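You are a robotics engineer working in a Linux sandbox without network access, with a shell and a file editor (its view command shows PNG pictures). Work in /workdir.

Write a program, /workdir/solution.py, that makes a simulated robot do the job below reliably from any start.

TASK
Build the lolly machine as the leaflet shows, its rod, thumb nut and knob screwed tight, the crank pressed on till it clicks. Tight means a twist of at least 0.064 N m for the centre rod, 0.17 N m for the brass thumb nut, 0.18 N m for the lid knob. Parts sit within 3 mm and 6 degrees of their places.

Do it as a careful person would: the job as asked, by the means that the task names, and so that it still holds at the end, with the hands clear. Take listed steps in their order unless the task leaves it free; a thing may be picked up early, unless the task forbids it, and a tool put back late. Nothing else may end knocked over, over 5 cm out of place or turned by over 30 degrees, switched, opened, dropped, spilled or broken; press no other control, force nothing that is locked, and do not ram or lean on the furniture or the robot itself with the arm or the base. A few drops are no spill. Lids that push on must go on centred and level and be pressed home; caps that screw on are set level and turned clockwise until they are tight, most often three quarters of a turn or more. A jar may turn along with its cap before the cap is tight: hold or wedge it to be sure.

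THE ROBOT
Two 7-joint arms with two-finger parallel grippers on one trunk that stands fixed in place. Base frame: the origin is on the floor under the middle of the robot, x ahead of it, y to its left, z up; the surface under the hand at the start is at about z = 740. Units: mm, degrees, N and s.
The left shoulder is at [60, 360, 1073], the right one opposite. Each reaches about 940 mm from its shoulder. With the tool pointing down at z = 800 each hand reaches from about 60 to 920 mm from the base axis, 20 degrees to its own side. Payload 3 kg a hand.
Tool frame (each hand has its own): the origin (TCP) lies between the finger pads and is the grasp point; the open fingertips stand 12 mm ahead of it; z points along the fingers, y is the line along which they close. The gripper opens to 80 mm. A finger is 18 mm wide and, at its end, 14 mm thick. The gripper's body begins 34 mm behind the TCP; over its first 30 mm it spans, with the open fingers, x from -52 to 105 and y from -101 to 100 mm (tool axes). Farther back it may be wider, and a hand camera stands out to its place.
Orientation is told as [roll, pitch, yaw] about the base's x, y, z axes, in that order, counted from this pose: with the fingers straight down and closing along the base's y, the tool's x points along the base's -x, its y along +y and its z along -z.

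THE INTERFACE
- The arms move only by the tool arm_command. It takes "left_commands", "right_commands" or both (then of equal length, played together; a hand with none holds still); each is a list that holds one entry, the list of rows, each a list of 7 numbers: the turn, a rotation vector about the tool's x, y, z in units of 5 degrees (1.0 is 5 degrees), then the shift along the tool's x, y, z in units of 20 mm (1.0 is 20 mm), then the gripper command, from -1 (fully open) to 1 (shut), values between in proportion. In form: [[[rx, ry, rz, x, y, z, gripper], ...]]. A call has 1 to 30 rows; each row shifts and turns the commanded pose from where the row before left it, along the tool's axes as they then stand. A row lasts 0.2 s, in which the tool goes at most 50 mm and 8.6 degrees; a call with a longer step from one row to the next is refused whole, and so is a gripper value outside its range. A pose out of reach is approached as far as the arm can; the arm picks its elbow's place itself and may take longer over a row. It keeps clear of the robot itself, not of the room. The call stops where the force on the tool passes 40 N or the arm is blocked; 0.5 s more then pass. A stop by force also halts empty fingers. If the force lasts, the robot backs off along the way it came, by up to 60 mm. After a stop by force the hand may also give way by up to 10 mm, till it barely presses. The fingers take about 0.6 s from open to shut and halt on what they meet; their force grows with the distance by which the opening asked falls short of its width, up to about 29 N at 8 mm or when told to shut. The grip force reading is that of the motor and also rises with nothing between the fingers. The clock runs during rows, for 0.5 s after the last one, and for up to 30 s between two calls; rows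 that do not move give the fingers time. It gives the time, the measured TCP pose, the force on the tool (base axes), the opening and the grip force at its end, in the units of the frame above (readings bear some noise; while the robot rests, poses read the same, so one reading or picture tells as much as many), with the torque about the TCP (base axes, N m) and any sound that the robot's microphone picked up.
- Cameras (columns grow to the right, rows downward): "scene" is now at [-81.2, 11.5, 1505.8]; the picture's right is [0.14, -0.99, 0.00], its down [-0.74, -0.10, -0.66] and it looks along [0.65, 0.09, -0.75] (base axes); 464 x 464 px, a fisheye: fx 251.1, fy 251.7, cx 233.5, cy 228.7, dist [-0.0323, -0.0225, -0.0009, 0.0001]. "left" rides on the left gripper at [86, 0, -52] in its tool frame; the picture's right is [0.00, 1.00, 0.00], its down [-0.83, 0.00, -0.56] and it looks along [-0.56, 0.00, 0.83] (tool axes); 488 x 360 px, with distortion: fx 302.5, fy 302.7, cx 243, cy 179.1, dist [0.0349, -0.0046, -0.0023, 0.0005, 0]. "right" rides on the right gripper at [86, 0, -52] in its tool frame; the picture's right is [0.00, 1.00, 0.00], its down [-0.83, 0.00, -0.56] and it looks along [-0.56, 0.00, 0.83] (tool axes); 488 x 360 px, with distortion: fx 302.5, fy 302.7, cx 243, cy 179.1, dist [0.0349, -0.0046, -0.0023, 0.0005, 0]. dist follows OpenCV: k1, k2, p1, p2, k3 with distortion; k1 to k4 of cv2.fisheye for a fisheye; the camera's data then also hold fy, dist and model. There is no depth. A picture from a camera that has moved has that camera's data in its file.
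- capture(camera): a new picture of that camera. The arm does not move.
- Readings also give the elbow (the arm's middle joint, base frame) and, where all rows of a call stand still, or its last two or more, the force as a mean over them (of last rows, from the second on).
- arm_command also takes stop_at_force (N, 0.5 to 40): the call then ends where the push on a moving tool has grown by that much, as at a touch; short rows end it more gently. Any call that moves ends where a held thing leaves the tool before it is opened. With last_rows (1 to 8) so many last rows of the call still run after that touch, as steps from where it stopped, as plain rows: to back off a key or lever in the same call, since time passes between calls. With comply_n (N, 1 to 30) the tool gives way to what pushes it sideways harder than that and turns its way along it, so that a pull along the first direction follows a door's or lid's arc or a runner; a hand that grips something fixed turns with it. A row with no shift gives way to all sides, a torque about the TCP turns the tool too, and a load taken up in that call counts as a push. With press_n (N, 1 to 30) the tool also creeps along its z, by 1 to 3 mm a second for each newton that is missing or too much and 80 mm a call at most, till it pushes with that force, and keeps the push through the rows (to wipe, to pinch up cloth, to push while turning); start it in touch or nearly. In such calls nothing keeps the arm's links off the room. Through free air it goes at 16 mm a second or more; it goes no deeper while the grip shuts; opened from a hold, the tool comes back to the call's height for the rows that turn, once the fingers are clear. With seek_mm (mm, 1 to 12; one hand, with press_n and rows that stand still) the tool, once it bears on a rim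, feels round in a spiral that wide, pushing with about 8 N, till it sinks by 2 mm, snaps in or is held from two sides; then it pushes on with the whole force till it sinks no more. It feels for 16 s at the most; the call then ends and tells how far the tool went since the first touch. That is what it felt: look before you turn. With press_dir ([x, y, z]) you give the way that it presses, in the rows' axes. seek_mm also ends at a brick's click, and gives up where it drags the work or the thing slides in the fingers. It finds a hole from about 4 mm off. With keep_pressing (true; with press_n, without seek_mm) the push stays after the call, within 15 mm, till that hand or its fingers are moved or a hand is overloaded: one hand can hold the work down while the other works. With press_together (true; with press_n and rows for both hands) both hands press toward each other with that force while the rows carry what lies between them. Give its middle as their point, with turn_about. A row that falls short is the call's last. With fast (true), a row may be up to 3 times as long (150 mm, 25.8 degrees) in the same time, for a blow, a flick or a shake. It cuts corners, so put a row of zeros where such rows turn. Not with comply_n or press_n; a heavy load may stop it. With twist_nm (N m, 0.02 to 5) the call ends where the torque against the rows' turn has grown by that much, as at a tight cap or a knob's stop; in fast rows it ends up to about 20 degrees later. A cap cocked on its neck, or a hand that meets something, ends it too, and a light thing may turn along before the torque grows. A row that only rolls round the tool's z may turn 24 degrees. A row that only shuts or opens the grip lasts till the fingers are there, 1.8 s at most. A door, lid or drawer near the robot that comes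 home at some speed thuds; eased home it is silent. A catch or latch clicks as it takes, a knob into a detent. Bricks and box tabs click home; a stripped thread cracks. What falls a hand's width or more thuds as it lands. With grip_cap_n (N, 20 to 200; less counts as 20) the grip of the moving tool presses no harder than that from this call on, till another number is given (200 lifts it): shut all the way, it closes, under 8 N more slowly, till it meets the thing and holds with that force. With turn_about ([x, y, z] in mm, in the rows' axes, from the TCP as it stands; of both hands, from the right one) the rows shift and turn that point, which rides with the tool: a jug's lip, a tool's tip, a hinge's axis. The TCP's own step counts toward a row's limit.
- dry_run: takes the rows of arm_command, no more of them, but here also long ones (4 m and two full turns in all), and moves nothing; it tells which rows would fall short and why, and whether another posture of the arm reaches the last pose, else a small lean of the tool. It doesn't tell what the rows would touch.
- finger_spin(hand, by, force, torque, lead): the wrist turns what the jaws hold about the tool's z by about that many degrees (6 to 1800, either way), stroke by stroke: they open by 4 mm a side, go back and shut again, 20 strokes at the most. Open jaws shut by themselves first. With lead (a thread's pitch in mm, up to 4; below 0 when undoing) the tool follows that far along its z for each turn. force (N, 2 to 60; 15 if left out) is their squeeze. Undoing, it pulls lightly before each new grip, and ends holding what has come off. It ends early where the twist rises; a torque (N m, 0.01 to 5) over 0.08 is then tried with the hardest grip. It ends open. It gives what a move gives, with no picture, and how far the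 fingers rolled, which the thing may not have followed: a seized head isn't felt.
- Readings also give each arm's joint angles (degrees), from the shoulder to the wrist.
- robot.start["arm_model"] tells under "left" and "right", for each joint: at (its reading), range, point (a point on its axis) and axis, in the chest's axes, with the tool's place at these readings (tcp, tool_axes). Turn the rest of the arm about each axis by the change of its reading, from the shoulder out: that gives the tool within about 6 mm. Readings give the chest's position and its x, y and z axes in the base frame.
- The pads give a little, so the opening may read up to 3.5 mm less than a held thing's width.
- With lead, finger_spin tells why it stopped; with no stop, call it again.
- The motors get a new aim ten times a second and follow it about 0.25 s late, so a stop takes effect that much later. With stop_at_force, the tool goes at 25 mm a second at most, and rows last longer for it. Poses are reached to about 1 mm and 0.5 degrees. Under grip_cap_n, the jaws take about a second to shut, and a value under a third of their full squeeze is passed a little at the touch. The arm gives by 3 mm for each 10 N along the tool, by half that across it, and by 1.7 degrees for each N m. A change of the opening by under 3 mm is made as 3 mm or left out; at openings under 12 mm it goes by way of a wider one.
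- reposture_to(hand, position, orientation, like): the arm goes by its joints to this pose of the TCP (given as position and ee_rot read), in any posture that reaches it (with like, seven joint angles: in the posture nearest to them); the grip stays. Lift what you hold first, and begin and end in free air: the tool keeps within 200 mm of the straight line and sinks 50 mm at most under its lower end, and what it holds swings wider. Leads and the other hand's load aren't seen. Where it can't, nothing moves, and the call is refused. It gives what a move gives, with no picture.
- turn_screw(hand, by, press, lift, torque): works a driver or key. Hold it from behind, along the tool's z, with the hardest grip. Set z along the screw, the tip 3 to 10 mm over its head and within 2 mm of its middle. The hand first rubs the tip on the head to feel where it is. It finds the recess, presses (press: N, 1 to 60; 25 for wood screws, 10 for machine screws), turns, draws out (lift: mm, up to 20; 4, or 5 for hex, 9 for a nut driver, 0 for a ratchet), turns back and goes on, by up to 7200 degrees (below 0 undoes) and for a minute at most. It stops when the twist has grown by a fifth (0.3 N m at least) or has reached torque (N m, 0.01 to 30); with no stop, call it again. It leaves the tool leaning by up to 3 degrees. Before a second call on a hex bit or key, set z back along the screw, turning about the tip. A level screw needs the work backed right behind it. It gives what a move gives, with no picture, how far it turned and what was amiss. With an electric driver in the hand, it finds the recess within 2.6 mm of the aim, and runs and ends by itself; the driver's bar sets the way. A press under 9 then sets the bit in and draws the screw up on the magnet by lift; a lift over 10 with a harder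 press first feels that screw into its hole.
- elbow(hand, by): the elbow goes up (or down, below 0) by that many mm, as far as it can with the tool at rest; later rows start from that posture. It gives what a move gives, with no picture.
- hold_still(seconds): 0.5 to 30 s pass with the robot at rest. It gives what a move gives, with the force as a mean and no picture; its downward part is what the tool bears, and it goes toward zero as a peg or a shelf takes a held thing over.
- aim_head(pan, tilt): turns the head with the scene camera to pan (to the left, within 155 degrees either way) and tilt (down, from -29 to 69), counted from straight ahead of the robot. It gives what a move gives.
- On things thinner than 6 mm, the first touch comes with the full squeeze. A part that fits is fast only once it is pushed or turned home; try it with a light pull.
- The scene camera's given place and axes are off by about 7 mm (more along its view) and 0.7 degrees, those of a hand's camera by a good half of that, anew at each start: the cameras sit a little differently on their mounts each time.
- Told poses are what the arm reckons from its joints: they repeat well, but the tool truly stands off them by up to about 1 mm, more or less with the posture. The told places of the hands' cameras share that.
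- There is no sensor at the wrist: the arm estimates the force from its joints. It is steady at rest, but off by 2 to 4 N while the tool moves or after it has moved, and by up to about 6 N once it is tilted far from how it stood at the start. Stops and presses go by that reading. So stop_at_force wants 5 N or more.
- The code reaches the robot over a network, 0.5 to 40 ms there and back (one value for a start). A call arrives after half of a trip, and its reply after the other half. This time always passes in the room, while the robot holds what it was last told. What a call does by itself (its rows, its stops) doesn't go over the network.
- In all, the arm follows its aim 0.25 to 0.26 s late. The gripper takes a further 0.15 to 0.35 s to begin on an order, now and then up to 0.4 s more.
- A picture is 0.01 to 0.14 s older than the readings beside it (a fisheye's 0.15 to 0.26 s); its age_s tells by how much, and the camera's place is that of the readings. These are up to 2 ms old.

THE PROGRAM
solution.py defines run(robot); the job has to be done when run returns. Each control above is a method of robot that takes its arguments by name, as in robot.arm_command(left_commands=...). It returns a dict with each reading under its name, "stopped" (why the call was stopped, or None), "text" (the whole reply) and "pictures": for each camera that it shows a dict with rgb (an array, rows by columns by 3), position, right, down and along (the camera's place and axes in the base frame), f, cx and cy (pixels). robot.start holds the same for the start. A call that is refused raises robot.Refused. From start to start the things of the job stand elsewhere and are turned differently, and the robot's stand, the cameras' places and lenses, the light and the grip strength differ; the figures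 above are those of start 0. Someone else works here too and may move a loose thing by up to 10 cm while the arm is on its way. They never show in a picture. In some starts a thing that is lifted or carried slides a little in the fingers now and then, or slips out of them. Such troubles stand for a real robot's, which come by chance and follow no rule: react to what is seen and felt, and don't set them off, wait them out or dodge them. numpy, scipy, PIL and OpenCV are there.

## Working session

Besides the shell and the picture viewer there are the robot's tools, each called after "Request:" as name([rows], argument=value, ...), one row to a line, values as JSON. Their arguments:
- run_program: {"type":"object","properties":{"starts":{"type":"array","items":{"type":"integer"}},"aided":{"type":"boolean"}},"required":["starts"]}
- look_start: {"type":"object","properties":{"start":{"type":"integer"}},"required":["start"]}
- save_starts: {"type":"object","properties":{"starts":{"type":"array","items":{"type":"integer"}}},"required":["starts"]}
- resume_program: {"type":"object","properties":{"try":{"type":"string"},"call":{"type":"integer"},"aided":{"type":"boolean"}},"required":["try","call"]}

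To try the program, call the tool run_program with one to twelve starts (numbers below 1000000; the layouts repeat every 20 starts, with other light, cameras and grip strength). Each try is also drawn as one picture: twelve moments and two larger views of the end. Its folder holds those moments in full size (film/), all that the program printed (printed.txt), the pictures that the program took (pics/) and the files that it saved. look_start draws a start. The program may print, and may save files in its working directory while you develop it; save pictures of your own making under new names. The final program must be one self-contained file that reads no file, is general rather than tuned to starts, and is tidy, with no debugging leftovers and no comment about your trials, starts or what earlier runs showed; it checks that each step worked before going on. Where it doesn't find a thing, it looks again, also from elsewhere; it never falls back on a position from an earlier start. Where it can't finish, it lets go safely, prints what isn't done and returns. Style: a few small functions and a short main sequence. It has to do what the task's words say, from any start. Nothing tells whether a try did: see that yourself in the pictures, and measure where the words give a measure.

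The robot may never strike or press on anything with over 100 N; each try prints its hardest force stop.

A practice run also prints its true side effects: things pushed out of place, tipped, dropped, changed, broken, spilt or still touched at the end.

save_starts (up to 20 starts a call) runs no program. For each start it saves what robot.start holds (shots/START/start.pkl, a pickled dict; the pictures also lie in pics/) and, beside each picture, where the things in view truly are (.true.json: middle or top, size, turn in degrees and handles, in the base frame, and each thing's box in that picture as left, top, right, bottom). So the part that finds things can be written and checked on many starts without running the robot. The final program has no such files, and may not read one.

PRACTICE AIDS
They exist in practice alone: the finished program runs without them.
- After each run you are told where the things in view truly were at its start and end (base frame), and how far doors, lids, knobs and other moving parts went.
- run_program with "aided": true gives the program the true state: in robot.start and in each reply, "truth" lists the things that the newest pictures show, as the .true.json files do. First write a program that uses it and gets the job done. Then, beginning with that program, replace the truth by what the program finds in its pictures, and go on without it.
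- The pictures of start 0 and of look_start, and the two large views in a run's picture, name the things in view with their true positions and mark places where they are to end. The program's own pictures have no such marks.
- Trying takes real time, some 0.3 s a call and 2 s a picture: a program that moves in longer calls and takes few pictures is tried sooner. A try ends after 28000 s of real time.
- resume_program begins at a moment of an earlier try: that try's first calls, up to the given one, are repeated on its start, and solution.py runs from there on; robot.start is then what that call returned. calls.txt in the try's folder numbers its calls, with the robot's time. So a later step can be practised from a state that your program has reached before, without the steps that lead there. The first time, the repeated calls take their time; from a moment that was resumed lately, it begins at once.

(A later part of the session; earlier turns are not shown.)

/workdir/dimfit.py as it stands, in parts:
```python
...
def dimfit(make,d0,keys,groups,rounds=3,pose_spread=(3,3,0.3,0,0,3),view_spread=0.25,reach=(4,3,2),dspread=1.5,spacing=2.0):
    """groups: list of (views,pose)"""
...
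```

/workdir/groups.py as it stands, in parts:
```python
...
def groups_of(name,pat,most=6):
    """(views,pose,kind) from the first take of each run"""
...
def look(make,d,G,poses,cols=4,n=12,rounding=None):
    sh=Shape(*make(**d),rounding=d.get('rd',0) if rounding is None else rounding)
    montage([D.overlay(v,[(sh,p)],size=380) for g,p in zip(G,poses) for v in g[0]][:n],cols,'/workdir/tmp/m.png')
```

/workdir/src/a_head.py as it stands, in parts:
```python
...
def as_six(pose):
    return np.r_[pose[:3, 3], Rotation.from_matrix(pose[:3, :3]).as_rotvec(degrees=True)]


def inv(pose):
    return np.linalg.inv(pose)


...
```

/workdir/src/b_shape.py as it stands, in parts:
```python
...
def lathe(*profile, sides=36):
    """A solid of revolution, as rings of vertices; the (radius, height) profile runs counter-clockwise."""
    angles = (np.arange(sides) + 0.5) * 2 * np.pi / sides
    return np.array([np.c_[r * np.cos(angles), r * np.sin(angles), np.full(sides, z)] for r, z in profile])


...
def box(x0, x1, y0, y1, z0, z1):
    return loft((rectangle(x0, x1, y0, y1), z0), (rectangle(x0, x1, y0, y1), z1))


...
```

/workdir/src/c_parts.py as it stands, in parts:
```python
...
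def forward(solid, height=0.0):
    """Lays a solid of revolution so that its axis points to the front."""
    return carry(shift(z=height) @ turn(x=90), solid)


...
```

```bash
cd /workdir && cat src/k_* src/l_* dev/m1.py dev/h.py
```

```text
def measure(bench, views, name):
    """Refines the place of a part that is about to be taken; the last picture must still show it there."""
    place, shape = bench.places[name], SHAPES[name]
    lean, heading = 2 * (name == 'rod' and in_holder(bench, name)), has_heading(name, place)
    nudges = grid(span(8, 1), span(8, 1), [0], [0], [0], span(12 * heading, 3))
    pose, edges = refit(views, shape, place, (3, 3, 0.1, lean, lean, 4 * heading), shift(*place[:3, 3]), nudges)
    last = fit(views[-1:], shape, pose, (0.1, 0.1), (2,))[1]
    debug('measure', name, views[-1], [(name, pose)], as_six(inv(place) @ pose), edges, last, gone(bench, views[-1]))
    if last < 0.25:
        raise Trouble(f'the {name} is not where it was')
    bench.places[name] = pose


def take(bench, name, plan):
    hand, grip, views = plan.hand, plan.grip, []
    bench.places[name] = plan.place
    bench.park(bench.other(hand))
    bench.travel(hand, shift(z=65) @ plan.place @ grip.pose, 80)
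    for height in 25, 0:
        views.append(hand.look())
        measure(bench, views, name)
        hand.opening, goal = opening_for(grip), bench.places[name] @ grip.pose
        if hand.move(shift(z=height) @ goal, speed=60, stop_at_force=8):
            raise Trouble(f'something is in the way of the {name}')
    hand.settle(goal)
    hand.grip(0)
    debug('gripped', name, None, None, hand.width, grip.width, hand.force)
    if hand.width < 1 or abs(hand.width - grip.width) > 3.5:
        hand.grip(opening_for(grip))
        raise Trouble(f'the fingers missed the {name}')
    hand.load, hand.held, hand.origin = name, inv(grip.pose), bench.places.pop(name)
    hand.reach(shift(z=45 if name in SLOTS else 20) @ goal, speed=80)


def measure_load(hand, view):
    """Finds how the load sits in the fingers, where it may have slid."""
    name = hand.load
    spread = (1, 0.1, 0.05, 0.05, 3, 0.05) if name == 'coin' else (1, 0.5, 0.05, 1, 3, 1)
    nudges = grid(span(9, 1), [0], np.arange(-3, 12), [0], span(18, 3))
    pose, edges = refit([view], SHAPES[name], hand.pose @ hand.held, spread, hand.pose, nudges)
    debug('load', name, view, [(name, pose)], as_six(inv(hand.pose) @ pose @ inv(hand.held)), edges, hand.width)
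    hand.held = inv(hand.pose) @ pose
    view.blockers.append((SHAPES[name], pose))


def aim_for(hand, goal):
    """The tool pose that brings the held part to a goal; a round part keeps the tool's heading."""
    if not has_heading(hand.load, goal):
        goal = goal @ turn(z=yaw_of(inv(goal) @ hand.pose @ hand.held))
    return goal @ inv(hand.held)


def let_go(hand, extra=10):
    hand.load = None
    hand.grip(min(float(hand.width) + extra, 80))
    hand.reach(shift(z=30) @ hand.pose, speed=80)


def set_down(bench, hand, goal):
    """Puts the load on the table."""
    name = hand.load
    bench.travel(hand, shift(z=45 if name in SLOTS else 20) @ goal @ inv(hand.held))
    measure_load(hand, hand.look())
    hand.move(*(aim_for(hand, shift(z=z) @ goal) for z in (15, -5)), speed=25, stop_at_force=5)
    debug('set down', name, None, None, as_six(inv(goal) @ hand.pose @ hand.held), hand.force)
    bench.places[name] = goal
    let_go(hand)


# ---------------------------------------------------------------- building

# Where each part is lined up, from its seat; and, if the hand can't follow it all the way, how high it is let slide.
STARTS = {name: shift(z=z) for name, z in dict(dish=20, chute=66, coin=38, rod=20, bowl=195, rotor=191, guard=171, seat=170,
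                                               globe=160, plate=65, nut=47, lid=61, knob=27).items()} | {'crank': shift(y=-16)}
SLIDES = {'chute': 42, 'coin': 13, 'rotor': 62, 'guard': 48}
Thread = collections.namedtuple('Thread', 'pitch turns torque')
THREADS = {'rod': Thread(1.0, 6, 0.11), 'nut': Thread(1.25, 6, 0.23), 'knob': Thread(1.25, 3, 0.24)}


def measure_machine(bench, view):
    body, names = bench.places['body'], list(bench.machine())

    def moved(values):
        return body @ nudge([*values[:2], 0, 0, 0, values[2]])

    values, hits = adjust(lambda v: [(view, SHAPES[name], inv(view.camera) @ moved(v) @ SEATS.get(name, np.eye(4)))
                                     for name in names], (3, 3, 2), (8, 5, 3, 2, 2))
    bench.places['body'] = moved(values)
    debug('machine', '', view, list(bench.machine().items()), values, share(hits), sum(map(len, hits)), np.array([share([h]) for h in hits]))


def offset(bench, hand):
    """How far the load is from its seat, in the machine's axes."""
    return (inv(bench.places['body'] @ SEATS[hand.load]) @ hand.pose @ hand.held)[:3, 3]


def aim_at_seat(bench, hand, away):
    return aim_for(hand, bench.places['body'] @ away @ SEATS[hand.load])


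def line_up(bench, hand, away):
    """Holds the load at an offset from its seat, going by a picture that shows both."""
    view = hand.look()
    measure_load(hand, view)
    measure_machine(bench, view)
    hand.settle(aim_at_seat(bench, hand, away))


def fetch(bench, name):
    plan = plan_fitting(bench, name)
    debug('plan', name, None, None, plan.hand.side, plan.take, plan.put, [grip is plan.grip for grip in GRIPS[name]].index(True))
    take(bench, name, plan)
    body = bench.places['body']
    bench.travel(plan.hand, shift(z=15) @ body @ STARTS[name] @ inv(body) @ plan.goal @ plan.grip.pose)
    line_up(bench, plan.hand, STARTS[name])
    return plan.hand


def lower(bench, hand):
    """Lowers the load to its seat or its thread, feeling round where it catches on the way."""
    name, caught = hand.load, np.inf
    end = THREADS[name].pitch * THREADS[name].turns if name in THREADS else SLIDES.get(name, 0)
    line_up(bench, hand, STARTS[name])
    for _ in range(8):
        hand.move(aim_at_seat(bench, hand, shift(z=SLIDES.get(name, end - 6))), speed=25, stop_at_force=5)
        gap = offset(bench, hand)[2]
        debug('lowered', name, None, None, offset(bench, hand), hand.force)
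        if gap < end + (12 if name in SLIDES else 3):
            return
        if gap < caught - 2:
            hand.reach(shift(z=4) @ hand.pose, speed=50)
            line_up(bench, hand, shift(z=gap + 4))
        else:
            hand.stay(3, press_n=6, seek_mm=3, press_dir=list(-hand.pose[2, :3]))
        caught = gap
    raise Trouble(f'the {name} does not go down')


def slot_in(bench, hand):
    """Enters a plate corner first, along the slot's back wall, and lowers it as far as the fingers can follow."""
    corner = [(-17.5, -2, 4, 11), (-17.5, -2, -4.5, 11), (-17.5, 1, -4.5, 11), (-25.2, 1, -4.5, 11),
              (-25.8, 1, -5, 6), (-25.8, 0.6, -6, 3), (-25, 0, -8, 0)]
    for _ in range(3):
        line_up(bench, hand, STARTS[hand.load])
        mouth = bench.places['body'] @ shift(0, -53.4, 82)
        path = [aim_for(hand, mouth @ shift(x, y, z) @ turn(y=-lean) @ shift(x=25)) for x, y, z, lean in corner]
        hand.settle(path[0])
        if not any(hand.move(pose, speed=25, stop_at_force=10) for pose in path[1:]):
            hand.move(aim_at_seat(bench, hand, shift(z=SLIDES[hand.load])), speed=25, stop_at_force=8)
        debug('slotted', hand.load, None, None, offset(bench, hand), hand.force)
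        if not hand.stopped:
            return
        hand.reach(shift(z=12) @ hand.pose, speed=50)
    raise Trouble(f'the {hand.load} does not enter its slot')


def brace(bench, hand):
    """Backs the body with the other hand's fingertips."""
    other, back = bench.other(hand), bench.places['body'][:3, 1]
    room, pose = plan_brace(bench, hand, aim_at_seat(bench, hand, np.eye(4)))
    debug('brace', '', None, None, room, as_six(inv(bench.places['body']) @ pose @ inv(DOWN)))
    bench.travel(other, shift(*25 * back) @ pose, 0)
    other.move(shift(*-2 * back) @ pose, speed=15, stop_at_force=5)


def press_on(bench, hand):
    """Pushes the crank on its shaft until it clicks."""
    brace(bench, hand)
    line_up(bench, hand, shift(y=-11))
    back, other = bench.places['body'][:3, 1], bench.other(hand)
    for _ in range(16):
        hand.play([np.r_[2 * back @ hand.pose[:3, :3], 0, 0, 0]])
        debug('push', '', None, None, offset(bench, hand), hand.force @ bench.places['body'][:3, :3])
        if 'snap' in hand.text or hand.stopped:
            break
    hand.stay(2, press_n=1, press_dir=list(back @ hand.pose[:3, :3]))
    let_go(hand)
    other.reach(shift(*25 * back) @ other.pose, speed=80)
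    bench.park(other)


def tighten(bench, hand):
    """Screws the load down until the twist is reached twice running."""
    name, hand.load, tight = hand.load, None, 0
    thread = THREADS[name]
    for _ in range(thread.turns + 3):
        hand.call('finger_spin', hand=hand.side, by=45 if tight else 720, force=25, torque=thread.torque, lead=thread.pitch)
        hand.opening, tight = float(hand.width), (tight + 1) * ('rose to the torque' in hand.text)
        debug('spun', name, None, None, as_six(inv(bench.places['body'] @ SEATS[name]) @ hand.pose @ inv(GRIPS[name][0].pose)), hand.joints[6])
        measure_machine(bench, hand.look())
        if tight == 2:
            return
        hand.settle(tool(*bench.places['body'][:2, 3], hand.pose[2, 3], yaw_of(hand.pose @ DOWN)))
    raise Trouble(f'the {name} does not get tight')


def view_machine(bench, name):
    """A picture of a part's seat, which also brings the machine's place up to date."""
    body, seat = bench.places['body'], SEATS.get(name, shift(y=-1))
    yaws = yaw_of(body) + 90 + span(45 if seat[1, 3] else 180, 15)
    view = bench.look_at(centre(name, body @ seat), 165 + SHAPES[name].radius, yaws)
    measure_machine(bench, view)
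    return view


def seated(bench, name):
    view = view_machine(bench, name)
    view.blockers += [(SHAPES[part], pose) for part, pose in bench.machine().items() if part != name]
    seat = bench.places['body'] @ SEATS[name]
    pose, edges = fit([view], SHAPES[name], seat, (0.1, 0.1, 2, 0.5, 0.5), (4, 3, 2, 2))
    debug('inspect', name, view, [*bench.machine().items(), (name, pose)], as_six(inv(seat) @ pose), edges)
    return edges > 0.36 and abs((pose - seat)[2, 3]) < 2.8


def make_ready(bench, name):
    """Moves a part until it stands upright where a hand has room to take it."""
    for _ in range(4):
        standing = in_holder(bench, name) or bench.places[name][2, :3] @ upright(name)[2, :3] > 0.99
        room = plan_fitting(bench, name).take if standing else -99
        plan = room < 0 and not in_holder(bench, name) and plan_setting(bench, name)
        if room < 0: debug('not ready', name, None, None, standing, room, bench.places[name][2, :3], plan and (plan.hand.side, plan.take, plan.put))
        if not plan and room > -12:
            return
        if not plan:
            break
        take(bench, name, plan)
        set_down(bench, plan.hand, plan.goal)
        search(bench, name, centre(name, plan.goal), leans_of(name))
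    raise Stuck(f'the {name} lies so that no hand can take it')


def install(bench, name):
    make_ready(bench, name)
    hand = fetch(bench, name)
    if name == 'crank':
        press_on(bench, hand)
    else:
        (slot_in if name in ('chute', 'coin') else lower)(bench, hand)
        if name in THREADS:
            tighten(bench, hand)
        let_go(hand, 4.5 if name == 'coin' else 10)
    bench.built.append(name)
    if not seated(bench, name):
        bench.places[bench.built.pop()] = bench.places['body']
        raise Trouble(f'the {name} is not in its place')


def place_body(bench, name):
    site = choose_site(bench)
    if site is not bench.places[name]:
        plan = plan_carry(bench, name, GRIPS[name], site[None])
        take(bench, name, plan)
        set_down(bench, plan.hand, site)
    view_machine(bench, name)


class Stuck(Exception):
    """There is no way to go on."""


def take_stock(bench, name):
    """Frees the hands and finds a part again; tells whether it has ended up in its place."""
    for hand in bench.hands:
        if hand.load:
            set_down(bench, hand, hand.origin)
    if name != 'body' and seated(bench, name):
        del bench.places[name]
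        bench.built.append(name)
        if name in THREADS or name == 'crank': raise Stuck('unfastened')
        return True
    search(bench, name, centre(name, bench.places[name]), leans_of(name) if name != 'body' else [upright(name)])
    return False


def persist(bench, step, name):
    """Carries out a step; after trouble it takes stock and tries again."""
    for attempt in range(6):
        try:
            if not (attempt and take_stock(bench, name)):
                step(bench, name)
            return
        except Trouble as trouble:
            debug('TROUBLE', str(trouble), None, None, getattr(trouble, 'where', ''))
            if isinstance(trouble, Slip):
                bench.places[trouble.name] = on_table(*trouble.where[:2])
    raise Stuck(f'the {name} could not be fitted')

def run(robot):
    bench=begin(robot)
    try:
        persist(bench,place_body,'body'); tell(bench,'body'); save(bench,'body')
        for name in SEATS:
            persist(bench,install,name); tell(bench,'body',name); save(bench,name)
        for h in bench.hands: bench.park(h)
        say('DONE')
    except Exception as t:
        import traceback
        say('FAILED',t if isinstance(t,(Trouble,Stuck)) else traceback.format_exc()); save(bench,'trouble')
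        for h in bench.hands: snap(h)
        bench.hands[0].robot.capture(camera='scene'); tell(bench,[n for n in SEATS if n not in bench.built][0])
    robot.aim_head(pan=120,tilt=-20)
import pickle,time,os,glob
np.set_printoptions(suppress=True,precision=2,linewidth=200)
NAMES={'lolly machine body':'body','catch dish':'dish','chute plate':'chute','coin mechanism':'coin','crank handle':'crank','centre rod':'rod','feed bowl':'bowl','portion rotor':'rotor','rotor guard':'guard','globe seat':'seat','clear globe':'globe','globe top plate':'plate','brass thumb nut':'nut','domed lid':'lid','lid knob':'knob','timber parts holder':'holder','lolly machine leaflet':'leaflet'}
DEV=dict(n=0,calls=0,clock=0,truth={},log=open('log.txt','a',buffering=1))
def fmt(v): return str(round(float(v),2)) if isinstance(v,(float,np.floating)) else str(v)
def say(*a): print('[%d %.0fs]'%(DEV['calls'],DEV['clock']),*map(fmt,a),file=DEV['log'])
def debug(what,name,view,items,*info):
    tag=''
    if view is not None:
        DEV['n']+=1; tag='d%03d'%DEV['n']; os.makedirs('dbg',exist_ok=True)
        pickle.dump(dict(pic=dict(rgb=view.rgb,f=view.focal[0],fy=view.focal[1],cx=view.centre[0],cy=view.centre[1],dist=view.dist),camera=view.camera,items=items,what=what,
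            blockers=[('finger' if s is FINGER else [k for k in SHAPES if SHAPES[k] is s][0],p) for s,p in view.blockers],truth=dict(DEV['truth'])),open('dbg/'+tag+'.pkl','wb'))
    say(what,name,tag,*info)
class Spy:
    def __init__(s,robot): s.r=robot; s.start=robot.start; s.Refused=robot.Refused
    def __getattr__(s,k):
        def f(**a):
            rep=getattr(s.r,k)(**a); DEV['calls']+=1; DEV['clock']=rep.get('clock',DEV['clock'])
            for t in rep.get('truth') or []: DEV['truth'][NAMES.get(t['name'])]={**t,'call':DEV['calls']}
            extra=[l for l in rep['text'].split('\n') if not l.startswith(('left_','right_','chest','head','clock','left joints','right joints'))]
            if extra and k!='capture': say('   >',k,' | '.join(extra).replace('the force on the tool changed by as much as was asked; the commanded pose now lies on the row\'s line, as far along as the tool got','TOUCH'))
            return rep
        return f
def true_pose(t):
    n=NAMES[t['name']]; c=t['centre']; b=shift(*c)@turn(z=t['yaw'])
    if n=='body': return on_table(*c[:2],t['yaw'])@shift(0,27)
    if n=='chute': return shift(*c[:2],751.7)@turn(z=t['yaw'])@turn(x=16)@shift(0,9,-14)
    if n=='coin': return shift(*c[:2],770.5)@turn(z=t['yaw'])@turn(x=t['tilt']-90)@shift(0,10,-23)
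    if n=='crank': return b@turn(x=14)@shift(0,11,0)
    if n=='rod': return shift(*c[:2],746)
    return on_table(*c[:2],t['yaw'])
def tell(bench,*names):
    for n in names:
        t=DEV['truth'].get(n)
        if t: say('TRUTH',n,carry(inv(bench.places['body']),t['centre']),'yaw',wrap(t['yaw']-yaw_of(bench.places['body'])),'tilt',t['tilt'],np.array(t['foot_top_z'])-740,'@',t['call'])
def begin(robot,state=None):
    robot=Spy(robot)
    if state:
        S=pickle.load(open(glob.glob('/workdir/runs/'+state.replace('#',os.getcwd().split('start')[-1]))[0],'rb')); robot.start={**S['start'],**{k:v for k,v in robot.start.items() if k not in('pictures','arm_model')}}; DEV['start']=S['start']
        bench=Bench(robot); bench.__dict__.update(S['bench']); DEV['calls']=S['calls']
        for h,d in zip(bench.hands,S['hands']): h.__dict__.update(d)
        return bench
    DEV['start']=robot.start; bench=Bench(robot)
    find_things(bench); save(bench,'survey')
    k=int(os.getcwd().split('start')[-1])%20
    for n,t in pickle.load(open('/workdir/tmp/layouts.pkl','rb'))[k].items():
        e=as_six(inv(true_pose(t))@bench.places[n])
        if np.linalg.norm(e[:3])>2.5 or n in KEYED and abs(e[5])>3: say('SURVEY OFF',n,e)
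    return bench
def save(bench,tag):
    bench.hands[0].call('hold_still',seconds=0.5)
    pickle.dump(dict(start=DEV['start'],bench={k:v for k,v in bench.__dict__.items() if k!='hands'},calls=DEV['calls'],hands=[{k:h.__dict__[k] for k in('mount','opening','load','held','origin')} for h in bench.hands]),open(tag+'.pkl','wb'))
    say('SAVED',tag)
def snap(hand,what='snap',items=()):
    debug(what,'',hand.look(),list(items))
```

```bash
cd /workdir && cat ed.py dbgs.py groups.py show.py ev lr lint.py; cat tmp/f5.py; sed -n 1,200p dimfit.py
```

```text
def sub(p,a,b):
    import glob
    p=glob.glob('/workdir/src/%s_*.py'%p)[0] if len(p)==1 else p
    s=open(p).read(); assert s.count(a)==1,(p,s.count(a),a); open(p,'w').write(s.replace(a,b))
def redef(p,name,new):
    import glob,re
    p=glob.glob('/workdir/src/%s_*.py'%p)[0] if len(p)==1 else p
    s=open(p).read(); m=re.search(r'^( *)(def|class) %s[(:].*?\n(?=\n+( {0,4})\S|\n*\Z)'%name,s,re.S|re.M); assert m,name
    ind=len(m.group(1)); lines=s[m.start():].split('\n'); k=1
    while k<len(lines) and (not lines[k].strip() or len(lines[k])-len(lines[k].lstrip())>ind): k+=1
    while not lines[k-1].strip(): k-=1
    open(p,'w').write(s[:m.start()]+new.strip('\n')+'\n'+'\n'.join(lines[k:]))
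from off import *
import os
def dbgs(pat,what=None,name=None):
    for f in sorted(glob.glob('/workdir/runs/%s*/dbg/d*.pkl'%pat)):
        d=pickle.load(open(f,'rb'))
        if (what is None or d['what']==what) and (name is None or d['items'] and d['items'][-1][0]==name):
            yield f.split('/')[3]+'/'+f[-7:-4],mkview(d),d
def mkview(d): return View(d['pic'],d['camera'],[(FINGER if n=='finger' else SHAPES[n],p) for n,p in d['blockers']])
def one(run,k):
    d=pickle.load(open(glob.glob('/workdir/runs/%s*/dbg/d%03d.pkl'%(run,k))[0],'rb')); return mkview(d),d
def toolpose(v):
    a,b=v.blockers[0][1],v.blockers[1][1]; T=a.copy(); T[:3,3]=(a[:3,3]+b[:3,3])/2; return T
from dbgs import *
import dimfit as D
def groups_of(name,pat,most=6):
    """(views,pose,kind) from the first take of each run"""
    out=[]
    for r in sorted(glob.glob('/workdir/runs/%s*'%pat)):
        r=os.path.basename(r); M=list(dbgs(r,'measure',name)); L=list(dbgs(r,'load',name))
        if len(M)<2 or not L: continue
        out.append(([M[0][1],M[1][1]],M[1][2]['items'][0][1],'table'))
        f,v,d=L[0]; T=toolpose(v); g=min(GRIPS[name],key=lambda g:np.linalg.norm(as_six(inv(T)@d['items'][0][1]@g.pose)))
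        if abs(as_six(inv(T)@d['items'][0][1]@g.pose)[4])<6 and abs(d['truth'][name]['tilt']%90-45)>40: out.append(([v],T@inv(g.pose),'hand'))
        if len(out)>=2*most: break
    return out
def look(make,d,G,poses,cols=4,n=12,rounding=None):
    sh=Shape(*make(**d),rounding=d.get('rd',0) if rounding is None else rounding)
    montage([D.overlay(v,[(sh,p)],size=380) for g,p in zip(G,poses) for v in g[0]][:n],cols,'/workdir/tmp/m.png')
# usage: show.py run cols scale d001 d002:z ...   (:z = zoom on items, :r = raw)
from dimfit import *
def dbg(run,tag):
    d=pickle.load(open(glob.glob('/workdir/runs/%s*/dbg/d%03d.pkl'%(run,int(tag)))[0],'rb'))
    return View(d['pic'],d['camera'],[(FINGER if n=='finger' else SHAPES[n],p) for n,p in d['blockers']]),d
if __name__=='__main__':
    ims=[]; sc=float(sys.argv[3])
    for a in sys.argv[4:]:
        t,_,m=a.partition(':'); run=sys.argv[1]
        if '/' in t: run,t=t.split('/')
        v,d=dbg(run,t); items=[(SHAPES[n],p) for n,p in d['items'] or [] if n in SHAPES]
        if m=='r' or not items: im=cv2.resize((255*(v.rgb[::-1,::-1,::-1]/255.)**.7).astype(np.uint8),None,fx=sc,fy=sc,interpolation=cv2.INTER_CUBIC)
        else: im=overlay(v,items,size=int(400*sc)) if m=='z' else overlay(v,items,sc,999)
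        cv2.putText(im,a+' '+d['what'],(3,im.shape[0]-5),0,0.45,(0,255,255),1); ims.append(im)
    montage(ims,int(sys.argv[2]),'/workdir/tmp/m.png')
#!/bin/bash
# events of all starts of a run
for d in /workdir/runs/$1*; do echo "== $(basename $d)"; grep -E "TROUBLE|FAILED|DONE|not ready|heard: (thud|crack)|out of reach|Error|passe|blocked${2:+|$2}" $d/log.txt | cut -c1-${3:-170}; tail -1 $d/log.txt | grep TRUTH | cut -c1-150; done
#!/bin/bash
# lr run from to [width]: log lines of a call range
awk -v a=$2 -v b=$3 '{n=substr($1,2)+0; if ($1 ~ /^\[[0-9]+$/) c=n; if (c>=a && c<=b) print}' $(ls -d /workdir/runs/$1* | tail -1)/log.txt | grep -v -e SAVED -e ' found ' | cut -c1-${4:-150}
import ast,builtins,symtable,sys
src=open('/workdir/solution.py').read(); top=symtable.symtable(src,'s','exec')
known={s.get_name() for s in top.get_symbols() if s.is_assigned() or s.is_imported() or s.is_namespace()}|set(dir(builtins))
used=set()
def walk(t):
    for s in t.get_symbols():
        if s.is_referenced() and (s.is_global() or t is top):
            used.add(s.get_name())
            if s.get_name() not in known: print('UNDEFINED',s.get_name(),'in',t.get_name())
    for c in t.get_children(): walk(c)
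walk(top)
tree=ast.parse(src); defs={}
for n in tree.body:
    if isinstance(n,ast.FunctionDef):
        if n.name in defs: print('DUPLICATE',n.name)
        defs[n.name]=n
for n in ast.walk(tree):
    if isinstance(n,ast.Call) and isinstance(n.func,ast.Name) and n.func.id in defs and not any(isinstance(a,ast.Starred) for a in n.args):
        a=defs[n.func.id].args; k=len(n.args)+len(n.keywords)
        if k<len(a.args)-len(a.defaults) or (len(n.args)>len(a.args) and not a.vararg): print('ARGS',n.func.id,'line',n.lineno)
if len(sys.argv)>1: print('unused',known-used-set(dir(builtins)))
from groups import *
def rounded(x0,x1,y0,y1,r,n=4):
    a=np.linspace(0,np.pi/2,n+1)
    return np.concatenate([np.c_[x+r*np.cos(a+k*np.pi/2),y+r*np.sin(a+k*np.pi/2)] for k,(x,y) in enumerate([(x1-r,y1-r),(x0+r,y1-r),(x0+r,y0+r),(x1-r,y0+r)])])
def crank(w,y1,h,r,rb,R,L,y0=-22):
    return [carry(turn(y=90),loft((rounded(-h,h,y0,y1,r),-w),(rounded(-h,h,y0,y1,r),w))),forward(lathe((rb,L),(rb,0),(R,0),(R,L),(0,L)))]
G=groups_of('crank','03[34]')
d,P=D.dimfit(crank,dict(w=19.8,y1=-11,h=4.9,r=1.8,rb=3.6,R=7.6,L=9),['y1','h','r','rb','R','L'],[g[:2] for g in G],pose_spread=(1,1,0.1,0.3,0.1,1),view_spread=0.25)
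print([as_six(inv(g[1])@p).round(1).tolist() for g,p in zip(G,P)])
look(crank,d,G,P)
# offline: fit model dimensions
import sys
exec(open('src/a_head.py').read()+open('src/b_shape.py').read()+open('src/c_parts.py').read()+open('src/d_view.py').read())
import meas, geo
from tools import montage
np.set_printoptions(suppress=True,linewidth=170,precision=2)
def cam(p):
    T=np.eye(4); u,_,vt=np.linalg.svd(geo.RM(p)); T[:3,:3]=u@vt; T[:3,3]=p['position']; return T
def V(n,d='runs/004_start0/'):
    p=meas.pic(n,d); return View(p,cam(p))
def overlay(view,items,scale=4,pad=12,gamma=0.7,size=None,camera=None):
    px=[]
    for i,(s,p) in enumerate(items):
        px.append(view.edge_points(s,inv(view.camera)@p,[(t,inv(view.camera)@q) for j,(t,q) in enumerate(list(items)+view.blockers) if j!=i])[1])
    px=np.concatenate(px)
    if len(px)==0: px=np.array([[0,0],[487,359.]])
    lo=np.maximum(px.min(0).astype(int)-pad,0); hi=np.minimum(px.max(0).astype(int)+pad,view.size)
    if size: scale=size/max(hi-lo)
    im=view.rgb[lo[1]:hi[1],lo[0]:hi[0],::-1]; im=(255*(im/255.)**gamma).astype(np.uint8)
    im=cv2.resize(im,None,fx=scale,fy=scale,interpolation=cv2.INTER_CUBIC)
    for u in (px-lo+0.5)*scale-0.5: cv2.circle(im,(int(u[0]*16),int(u[1]*16)),14,(0,255,0),-1,cv2.LINE_AA,4)
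    return np.ascontiguousarray(im[::-1,::-1])
class Lin:
    """shape whose points depend linearly on dims (topology frozen)"""
    def __init__(s,make,d0,keys,spacing=2.0):
        import builtins
        s.base=Shape(*make(**d0),spacing=spacing); s.D=[]
        rec=[]; orig=np.repeat
        def pts(d):
            # re-sample with the base counts
            out=[]; tr=[]
            for r0,r1 in zip(make(**d0),make(**d)):
                es=[]
                for rings in (r0,r1):
                    f=np.roll(rings,-1,1); a,b,c,dd=rings[:-1],f[:-1],f[1:],rings[1:]
                    n=unit(np.cross(c-a,dd-b)); first=0 if np.allclose(r0[0],r0[-1]) else 1
                    es.append(np.concatenate([np.stack([a,b,n,np.roll(n,1,0)],-2)[first:].reshape(-1,4,3),np.stack([a,dd,n,np.roll(n,1,1)],-2).reshape(-1,4,3)]))
                e,e1=es; L=np.linalg.norm(e[:,1]-e[:,0],axis=1); fl=(e[:,2]*e[:,3]).sum(1)
                cnt=np.where((L>1e-6)&(fl<0.9999),np.maximum(np.round(L/spacing),1),0).astype(int)
                w=np.repeat(np.arange(len(e)),cnt); al=(np.arange(len(w))-np.repeat(np.cumsum(cnt)-cnt,cnt)+0.5)/cnt[w]
                out.append(e1[w,0]+(e1[w,1]-e1[w,0])*al[:,None])
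            return np.concatenate(out)
        for k in keys: s.D.append((pts({**d0,k:d0[k]+0.01})-s.base.points)/0.01)
    def at(s,v):
        import copy
        b=copy.copy(s.base); b.points=s.base.points+np.tensordot(v,np.array(s.D),1) if len(v) else b.points; return b
def adjust2(scene,spread,reaches):
    spread=np.asarray(spread,float); x=np.zeros(len(spread))
    for reach in reaches:
        E=scene(x); PE=[scene(x+0.01*e) for e in np.eye(len(x))]; parts=[]
        for k,(view,sh,pose) in enumerate(E):
            sight=unit(inv(pose)[:3,3]-sh.points); fc=np.einsum('nij,nj->ni',sh.normals,sight)>.02; ct=fc[:,0]!=fc[:,1]
            seen=np.flatnonzero(ct|(fc[:,0]&sh.sharp)); seen=seen[view.inside(view.lens(carry(pose,sh.points[seen])))]
            sd=unit(np.cross(sight,sh.tangents)); jut=(sh.corners*sd).sum(1,keepdims=True)*ct[:,None]; ins=-(jut-np.sign(jut))*sd
            pts=lambda s:(s.points+s.rounding*ins)[seen]
            bl=[(s,inv(view.camera)@p) for s,p in view.blockers]
            seen=seen[~hidden(carry(pose,(sh.points+.2*sh.corners)[seen]),[(sh,pose),*bl])]
            px=view.lens(carry(pose,pts(sh))); n=unit((view.lens(carry(pose,pts(sh)+.1*sh.tangents[seen]))-px)[:,::-1]*(1,-1))
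            J=np.stack([((view.lens(carry(P[k][2],pts(P[k][1])))-px)*n).sum(1)*100 for P in PE],1)
            parts.append((*view.nearest_edges(px,n,reach),J))
        o,w,J=map(np.concatenate,zip(*parts)); st=np.zeros(len(x))
        for width in np.geomspace(reach/2,reach/4,6):
            W=J.T*w/(1+((J@st-o)/width)**2)**2; st=np.linalg.solve(W@J+np.diag(spread**-2),W@o-x/spread**2)
        x=x+st
    return x,[(w*(abs(J@st-o)<.8)).sum()/max(len(o),15) for o,w,J in parts]
def dimfit(make,d0,keys,groups,rounds=3,pose_spread=(3,3,0.3,0,0,3),view_spread=0.25,reach=(4,3,2),dspread=1.5,spacing=2.0):
    """groups: list of (views,pose)"""
    d=dict(d0); poses=[g[1] for g in groups]; free=np.flatnonzero(pose_spread)
    nv=sum(len(g[0]) for g in groups)
    for it in range(rounds):
        L=Lin(make,d,keys,spacing); nk=len(keys)
        def P(v,i):
            six=np.zeros(6); six[free]=v[nk+i*len(free):nk+(i+1)*len(free)]; return poses[i]@nudge(six)
        def scene(v):
            sh=L.at(v[:nk]); sh.rounding=d.get('rd',0)+(v[keys.index('rd')] if 'rd' in keys else 0); out=[]; k=nk+len(groups)*len(free)
            for i,(views,_) in enumerate(groups):
                for w in views:
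                    out.append((w,sh,inv(shift(*v[k:k+3])@w.camera)@P(v,i))); k+=3
            return out
        v,sh=adjust2(scene,np.r_[[dspread]*nk,np.tile(np.array(pose_spread)[free],len(groups)),[view_spread/4]*(3*nv)],reach if it==0 else (2,2))
        sc=scene(v)
        for k,x in zip(keys,v): d[k]=round(d[k]+x,2)
        poses=[P(v,i) for i in range(len(groups))]
    print({k:float(d[k]) for k in d}); print('  shares',np.array(sh),'pose',[as_six(p) for p in poses],'vshift',abs(v[-3*nv:]).max().round(2))
    return d,poses

from layouts import NAMES
import pickle,glob,time
DOWN=np.diag([-1.,1,-1,1])
def true_pose(t):
    n=NAMES[t['name']]; c=t['centre']; b=shift(*c)@turn(z=t['yaw'])
    if n=='body': return on_table(*c[:2],t['yaw'])@shift(0,27)
    if n=='chute': return shift(*c[:2],751.7)@turn(z=t['yaw'])@turn(x=16)@shift(0,9,-14)
    if n=='coin': return shift(*c[:2],770.5)@turn(z=t['yaw'])@turn(x=t['tilt']-90)@shift(0,10,-23)
    if n=='crank': return b@turn(x=14)@shift(0,11,0)
    if n=='rod': return shift(*c[:2],746)
    return on_table(*c[:2],t['yaw'])
def survey(k): return pickle.load(open(glob.glob('/workdir/runs/00[789]_start%d/survey.pkl'%(k+20))[0],'rb'))
```

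```bash
cd /workdir && ./ev 034 'load|machine' 170 | grep -v refit | sed -n 1,140p | cut -c1-170 | tail -n 70
```

```text
== 034_start104
[77 125s] load body d006 [ 1.61 -0.17  1.02  0.28 -6.58 -3.48] 0.56 5.3
[84 133s] machine  d007 [-0.56  2.29  3.76] 0.2 517 [0.2]
[105 163s] load dish d010 [-0.17  0.03 -0.    0.27  0.44 -0.09] 0.66 39.8
[105 163s] machine  d011 [-0.82  0.61  0.13] 0.13 256 [0.13]
[111 167s] load dish d012 [ 0.03  0.03 -0.    0.02  0.04 -0.01] 0.66 39.8
[111 167s] machine  d013 [-1.42  0.32  0.88] 0.09 208 [0.09]
[119 173s] load dish d014 [-0.06 -0.09  0.   -0.    0.61  0.  ] 0.65 39.8
[119 173s] machine  d015 [-1.17 -0.37  1.35] 0.12 320 [0.12]
[135 301s] TROUBLE the dish does not go down  
[139 308s] load dish d016 [-0.94  0.12 -0.   -0.18 -0.76  0.04] 0.47 39.8
[146 318s] machine  d017 [1.31 0.64 0.43] 0.17 397 [0.17]
[174 359s] load dish d024 [-0.47  0.02 -0.01 -0.16 -0.5   0.05] 0.51 39.8
[174 359s] machine  d025 [-0.66 -0.53 -0.3 ] 0.13 263 [0.13]
[177 361s] load dish d026 [ 0.    0.01 -0.   -0.02  0.   -0.01] 0.52 39.8
[177 361s] machine  d027 [-1.93 -0.04  2.09] 0.11 388 [0.11]
[183 365s] load dish d028 [-0.41 -0.23 -0.01  0.01 -0.12 -0.05] 0.58 39.8
[183 365s] machine  d029 [-3.3   0.61  2.82] 0.14 304 [0.14]
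[201 495s] TROUBLE the dish does not go down  
[205 502s] load dish d030 [-0.39 -0.05 -0.    0.16 -0.02 -0.04] 0.5 39.8
[212 512s] machine  d031 [-2.16 -0.99  1.37] 0.2 396 [0.2]
[241 554s] load dish d038 [-0.52  0.01 -0.   -0.05 -0.44  0.01] 0.49 39.8
[241 554s] machine  d039 [ 1.23  0.58 -0.13] 0.16 263 [0.16]
[247 558s] load dish d040 [ 0.01  0.05 -0.   -0.02 -0.02  0.01] 0.49 39.8
[247 558s] machine  d041 [ 2.85  0.26 -0.3 ] 0.17 201 [0.17]
[254 563s] load dish d042 [-0.37 -0.15 -0.01 -0.01  0.21 -0.02] 0.53 39.8
[254 563s] machine  d043 [2.1  0.03 0.17] 0.19 308 [0.19]
[266 578s] machine  d044 [ 4.11 -0.55 -0.55] 0.65 557 [0.64 0.65]
[286 608s] load chute d048 [-0.01 -0.14  0.    0.23  0.36  0.4 ] 0.67 49.7
[286 608s] machine  d049 [-0.03 -0.38  0.11] 0.66 284 [0.68 0.51]
[292 612s] load chute d050 [-0.01 -0.04  0.    0.01 -0.11  0.03] 0.61 49.7
[292 612s] machine  d051 [ 0.27 -0.27 -0.28] 0.52 213 [0.47 0.61]
[313 634s] machine  d052 [-0.55  0.63 -0.19] 0.6 753 [0.6  0.58 0.53]
[330 655s] load coin d056 [-0.58 -0.   -0.   -0.    0.76 -0.  ] 0.47 4.6
[330 655s] machine  d057 [-0.1   0.41 -0.17] 0.65 571 [0.59 0.64 0.75]
[336 659s] load coin d058 [-5.64  0.09  6.05 -0.01  3.48  0.  ] 0.55 4.6
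[336 659s] machine  d059 [0.18 0.07 0.02] 0.61 542 [0.54 0.66 0.67]
[354 674s] load coin d060 [ 0.46 -0.   -0.    0.    1.37  0.  ] 0.6 4.6
[354 674s] machine  d061 [-1.14 -0.02 -0.7 ] 0.59 552 [0.5  0.67 0.69]
[372 689s] load coin d062 [ 0.38 -0.04 -0.    0.01  1.32 -0.  ] 0.56 4.6
[372 689s] machine  d063 [ 0.34  0.16 -0.08] 0.59 532 [0.5  0.64 0.72]
[388 703s] TROUBLE the coin does not enter its slot  
[392 709s] load coin d064 [-0.05 -0.11 -0.    0.01 -0.62 -0.01] 0.38 4.6
[399 719s] machine  d065 [-0.61 -0.29  0.33] 0.62 777 [0.65 0.6  0.48]
[411 734s] not ready coin  False -99 [-0.52  0.83 -0.19] None
[411 734s] FAILED the coin lies so that no hand can take it
[417 764s] TRUTH coin [-280.64 -312.38   11.  ] yaw 36.25 tilt 148 [-16.  38.] @ 417
== 034_start105
[54 78s] TROUBLE the body is not where it was  
[84 118s] load body d008 [ 0.36  0.03 -0.99  0.38 -3.79  0.83] 0.55 5.3
[91 126s] machine  d009 [ 0.31  0.41 -1.29] 0.66 524 [0.66]
[110 153s] load dish d012 [ 0.25 -0.25 -0.   -0.61  0.05  0.24] 0.66 40.3
[110 153s] machine  d013 [ 0.12  0.43 -0.19] 0.57 249 [0.57]
[116 157s] load dish d014 [ 0.   -0.02 -0.    0.    0.    0.06] 0.67 40.3
[116 157s] machine  d015 [-0.27  0.19  0.1 ] 0.53 423 [0.53]
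[127 169s] machine  d016 [-0.02  0.4   0.19] 0.68 575 [0.6  0.78]
[148 199s] load chute d020 [ 0.24 -0.08  0.    0.52 -1.48  0.43] 0.72 49.5
[148 199s] machine  d021 [-0.2  -0.37  0.08] 0.66 282 [0.66 0.55]
[154 203s] load chute d022 [-0.03  0.03 -0.   -0.18  0.07 -0.21] 0.66 49.5
[154 203s] machine  d023 [-0.08 -0.2  -0.03] 0.61 213 [0.6  0.52]
[175 225s] machine  d024 [-0.48 -0.13 -0.26] 0.64 754 [0.68 0.55 0.54]
[194 248s] load coin d028 [-0.45  0.02  0.    0.    0.21 -0.  ] 0.53 4.6
[194 248s] machine  d029 [0.06 0.09 0.1 ] 0.64 568 [0.75 0.45 0.41]
[200 252s] load coin d030 [-5.49 -0.1   5.08  0.01  3.94 -0.01] 0.55 4.6
[200 252s] machine  d031 [-0.03  0.3  -0.08] 0.61 529 [0.67 0.47 0.43]
[221 272s] machine  d032 [-2.54 -0.06 -1.13] 0.58 914 [0.68 0.63 0.5  0.32]
[242 303s] load crank d036 [-5.03  0.01  3.07  0.08 -2.1  -0.02] 0.7 38.9
[242 303s] machine  d037 [ 0.79  0.02 -0.38] 0.59 530 [0.51 0.75 0.41 0.22]
[248 313s] load crank d038 [-0.15  0.21 -0.   -0.23  0.71 -0.25] 0.59 38.9
[248 313s] machine  d039 [-0.29 -0.21  0.18] 0.53 457 [0.41 0.72 0.25 0.23]
```

```bash
cd /workdir && cat > tmp/f6.py <<'E'
from groups import *
def coin(w,H,t,R,L,r,S,c,rd):
    return [box(-w,w,-t,t,0,H),forward(lathe((R,t),(R,L),(r,L),(r,S),(0,S)),c)]
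G=groups_of('coin','03[34]')
print(len(G),[g[2] for g in G])
d0=dict(w=25,H=46,t=2.5,R=13.1,L=14.5,r=3.6,S=22,c=19,rd=1.2)
d,P=D.dimfit(coin,d0,['R','L','r','S','c','rd'],[g[:2] for g in G],pose_spread=(1,0.5,0.3,0.5,0.3,0.5),view_spread=0.25)
print([as_six(inv(g[1])@p).round(1).tolist() for g,p in zip(G,P)])
look(coin,d,G,P)
E
OMP_NUM_THREADS=1 python3 - < tmp/f6.py 2>&1 | cut -c1-700
```

```text
10 ['table', 'hand', 'table', 'hand', 'table', 'hand', 'table', 'hand', 'table', 'hand']
{'w': 25.0, 'H': 46.0, 't': 2.5, 'R': 14.07, 'L': 13.45, 'r': 4.02, 'S': 20.77, 'c': 18.07, 'rd': 0.51}
  shares [0.55 0.56 0.75 0.62 0.74 0.77 0.71 0.71 0.75 0.52 0.64 0.53 0.63 0.62 0.68] pose [array([506.56, 248.19, 747.84,   0.95,  -0.86, -90.01]), array([ 567.67,   12.91,  847.83,   -0.52,    0.45, -103.44]), array([470.94, 114.42, 747.84,   0.99,  -1.23, -89.96]), array([ 573.26, -223.77,  847.73,    0.18,   -0.03, -108.47]), array([428.4 , 183.55, 747.68,   1.17,  -1.31, -97.09]), array([596.38, -51.3 , 847.67,  -0.58,   0.09, -46.63]), array([367.35, 221.06, 747.69,   1.07,  -1.18, -86.21]), array([ 590.85,   -3.  ,  847.03,   -0.24,    0.89, -121.02]), array([503.22, 236.55, 747.64,   1.3 ,  -1.34, -91.64]), array([528.66, -41.53, 847.26,  -0.39,   0.3 , -36.5 ])] vshift 0.03
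[[-0.9, -1.0, 0.3, -0.8, 0.0, -1.2], [-0.0, -0.3, -0.2, -0.5, -0.1, -0.1], [0.1, -0.6, 0.2, -0.6, -0.2, -0.4], [0.2, 0.1, -0.2, 0.1, 0.0, 0.2], [-0.1, -0.4, 0.1, -0.4, 0.0, -0.1], [0.7, -0.3, 0.1, -0.5, -0.1, -0.1], [0.1, -0.4, 0.1, -0.6, -0.1, -0.1], [0.2, -0.3, -0.1, -0.5, -0.0, 0.2], [-1.0, -0.3, 0.1, -0.3, -0.0, 0.0], [-0.2, -0.2, -0.0, -0.3, 0.1, 0.2]]
```

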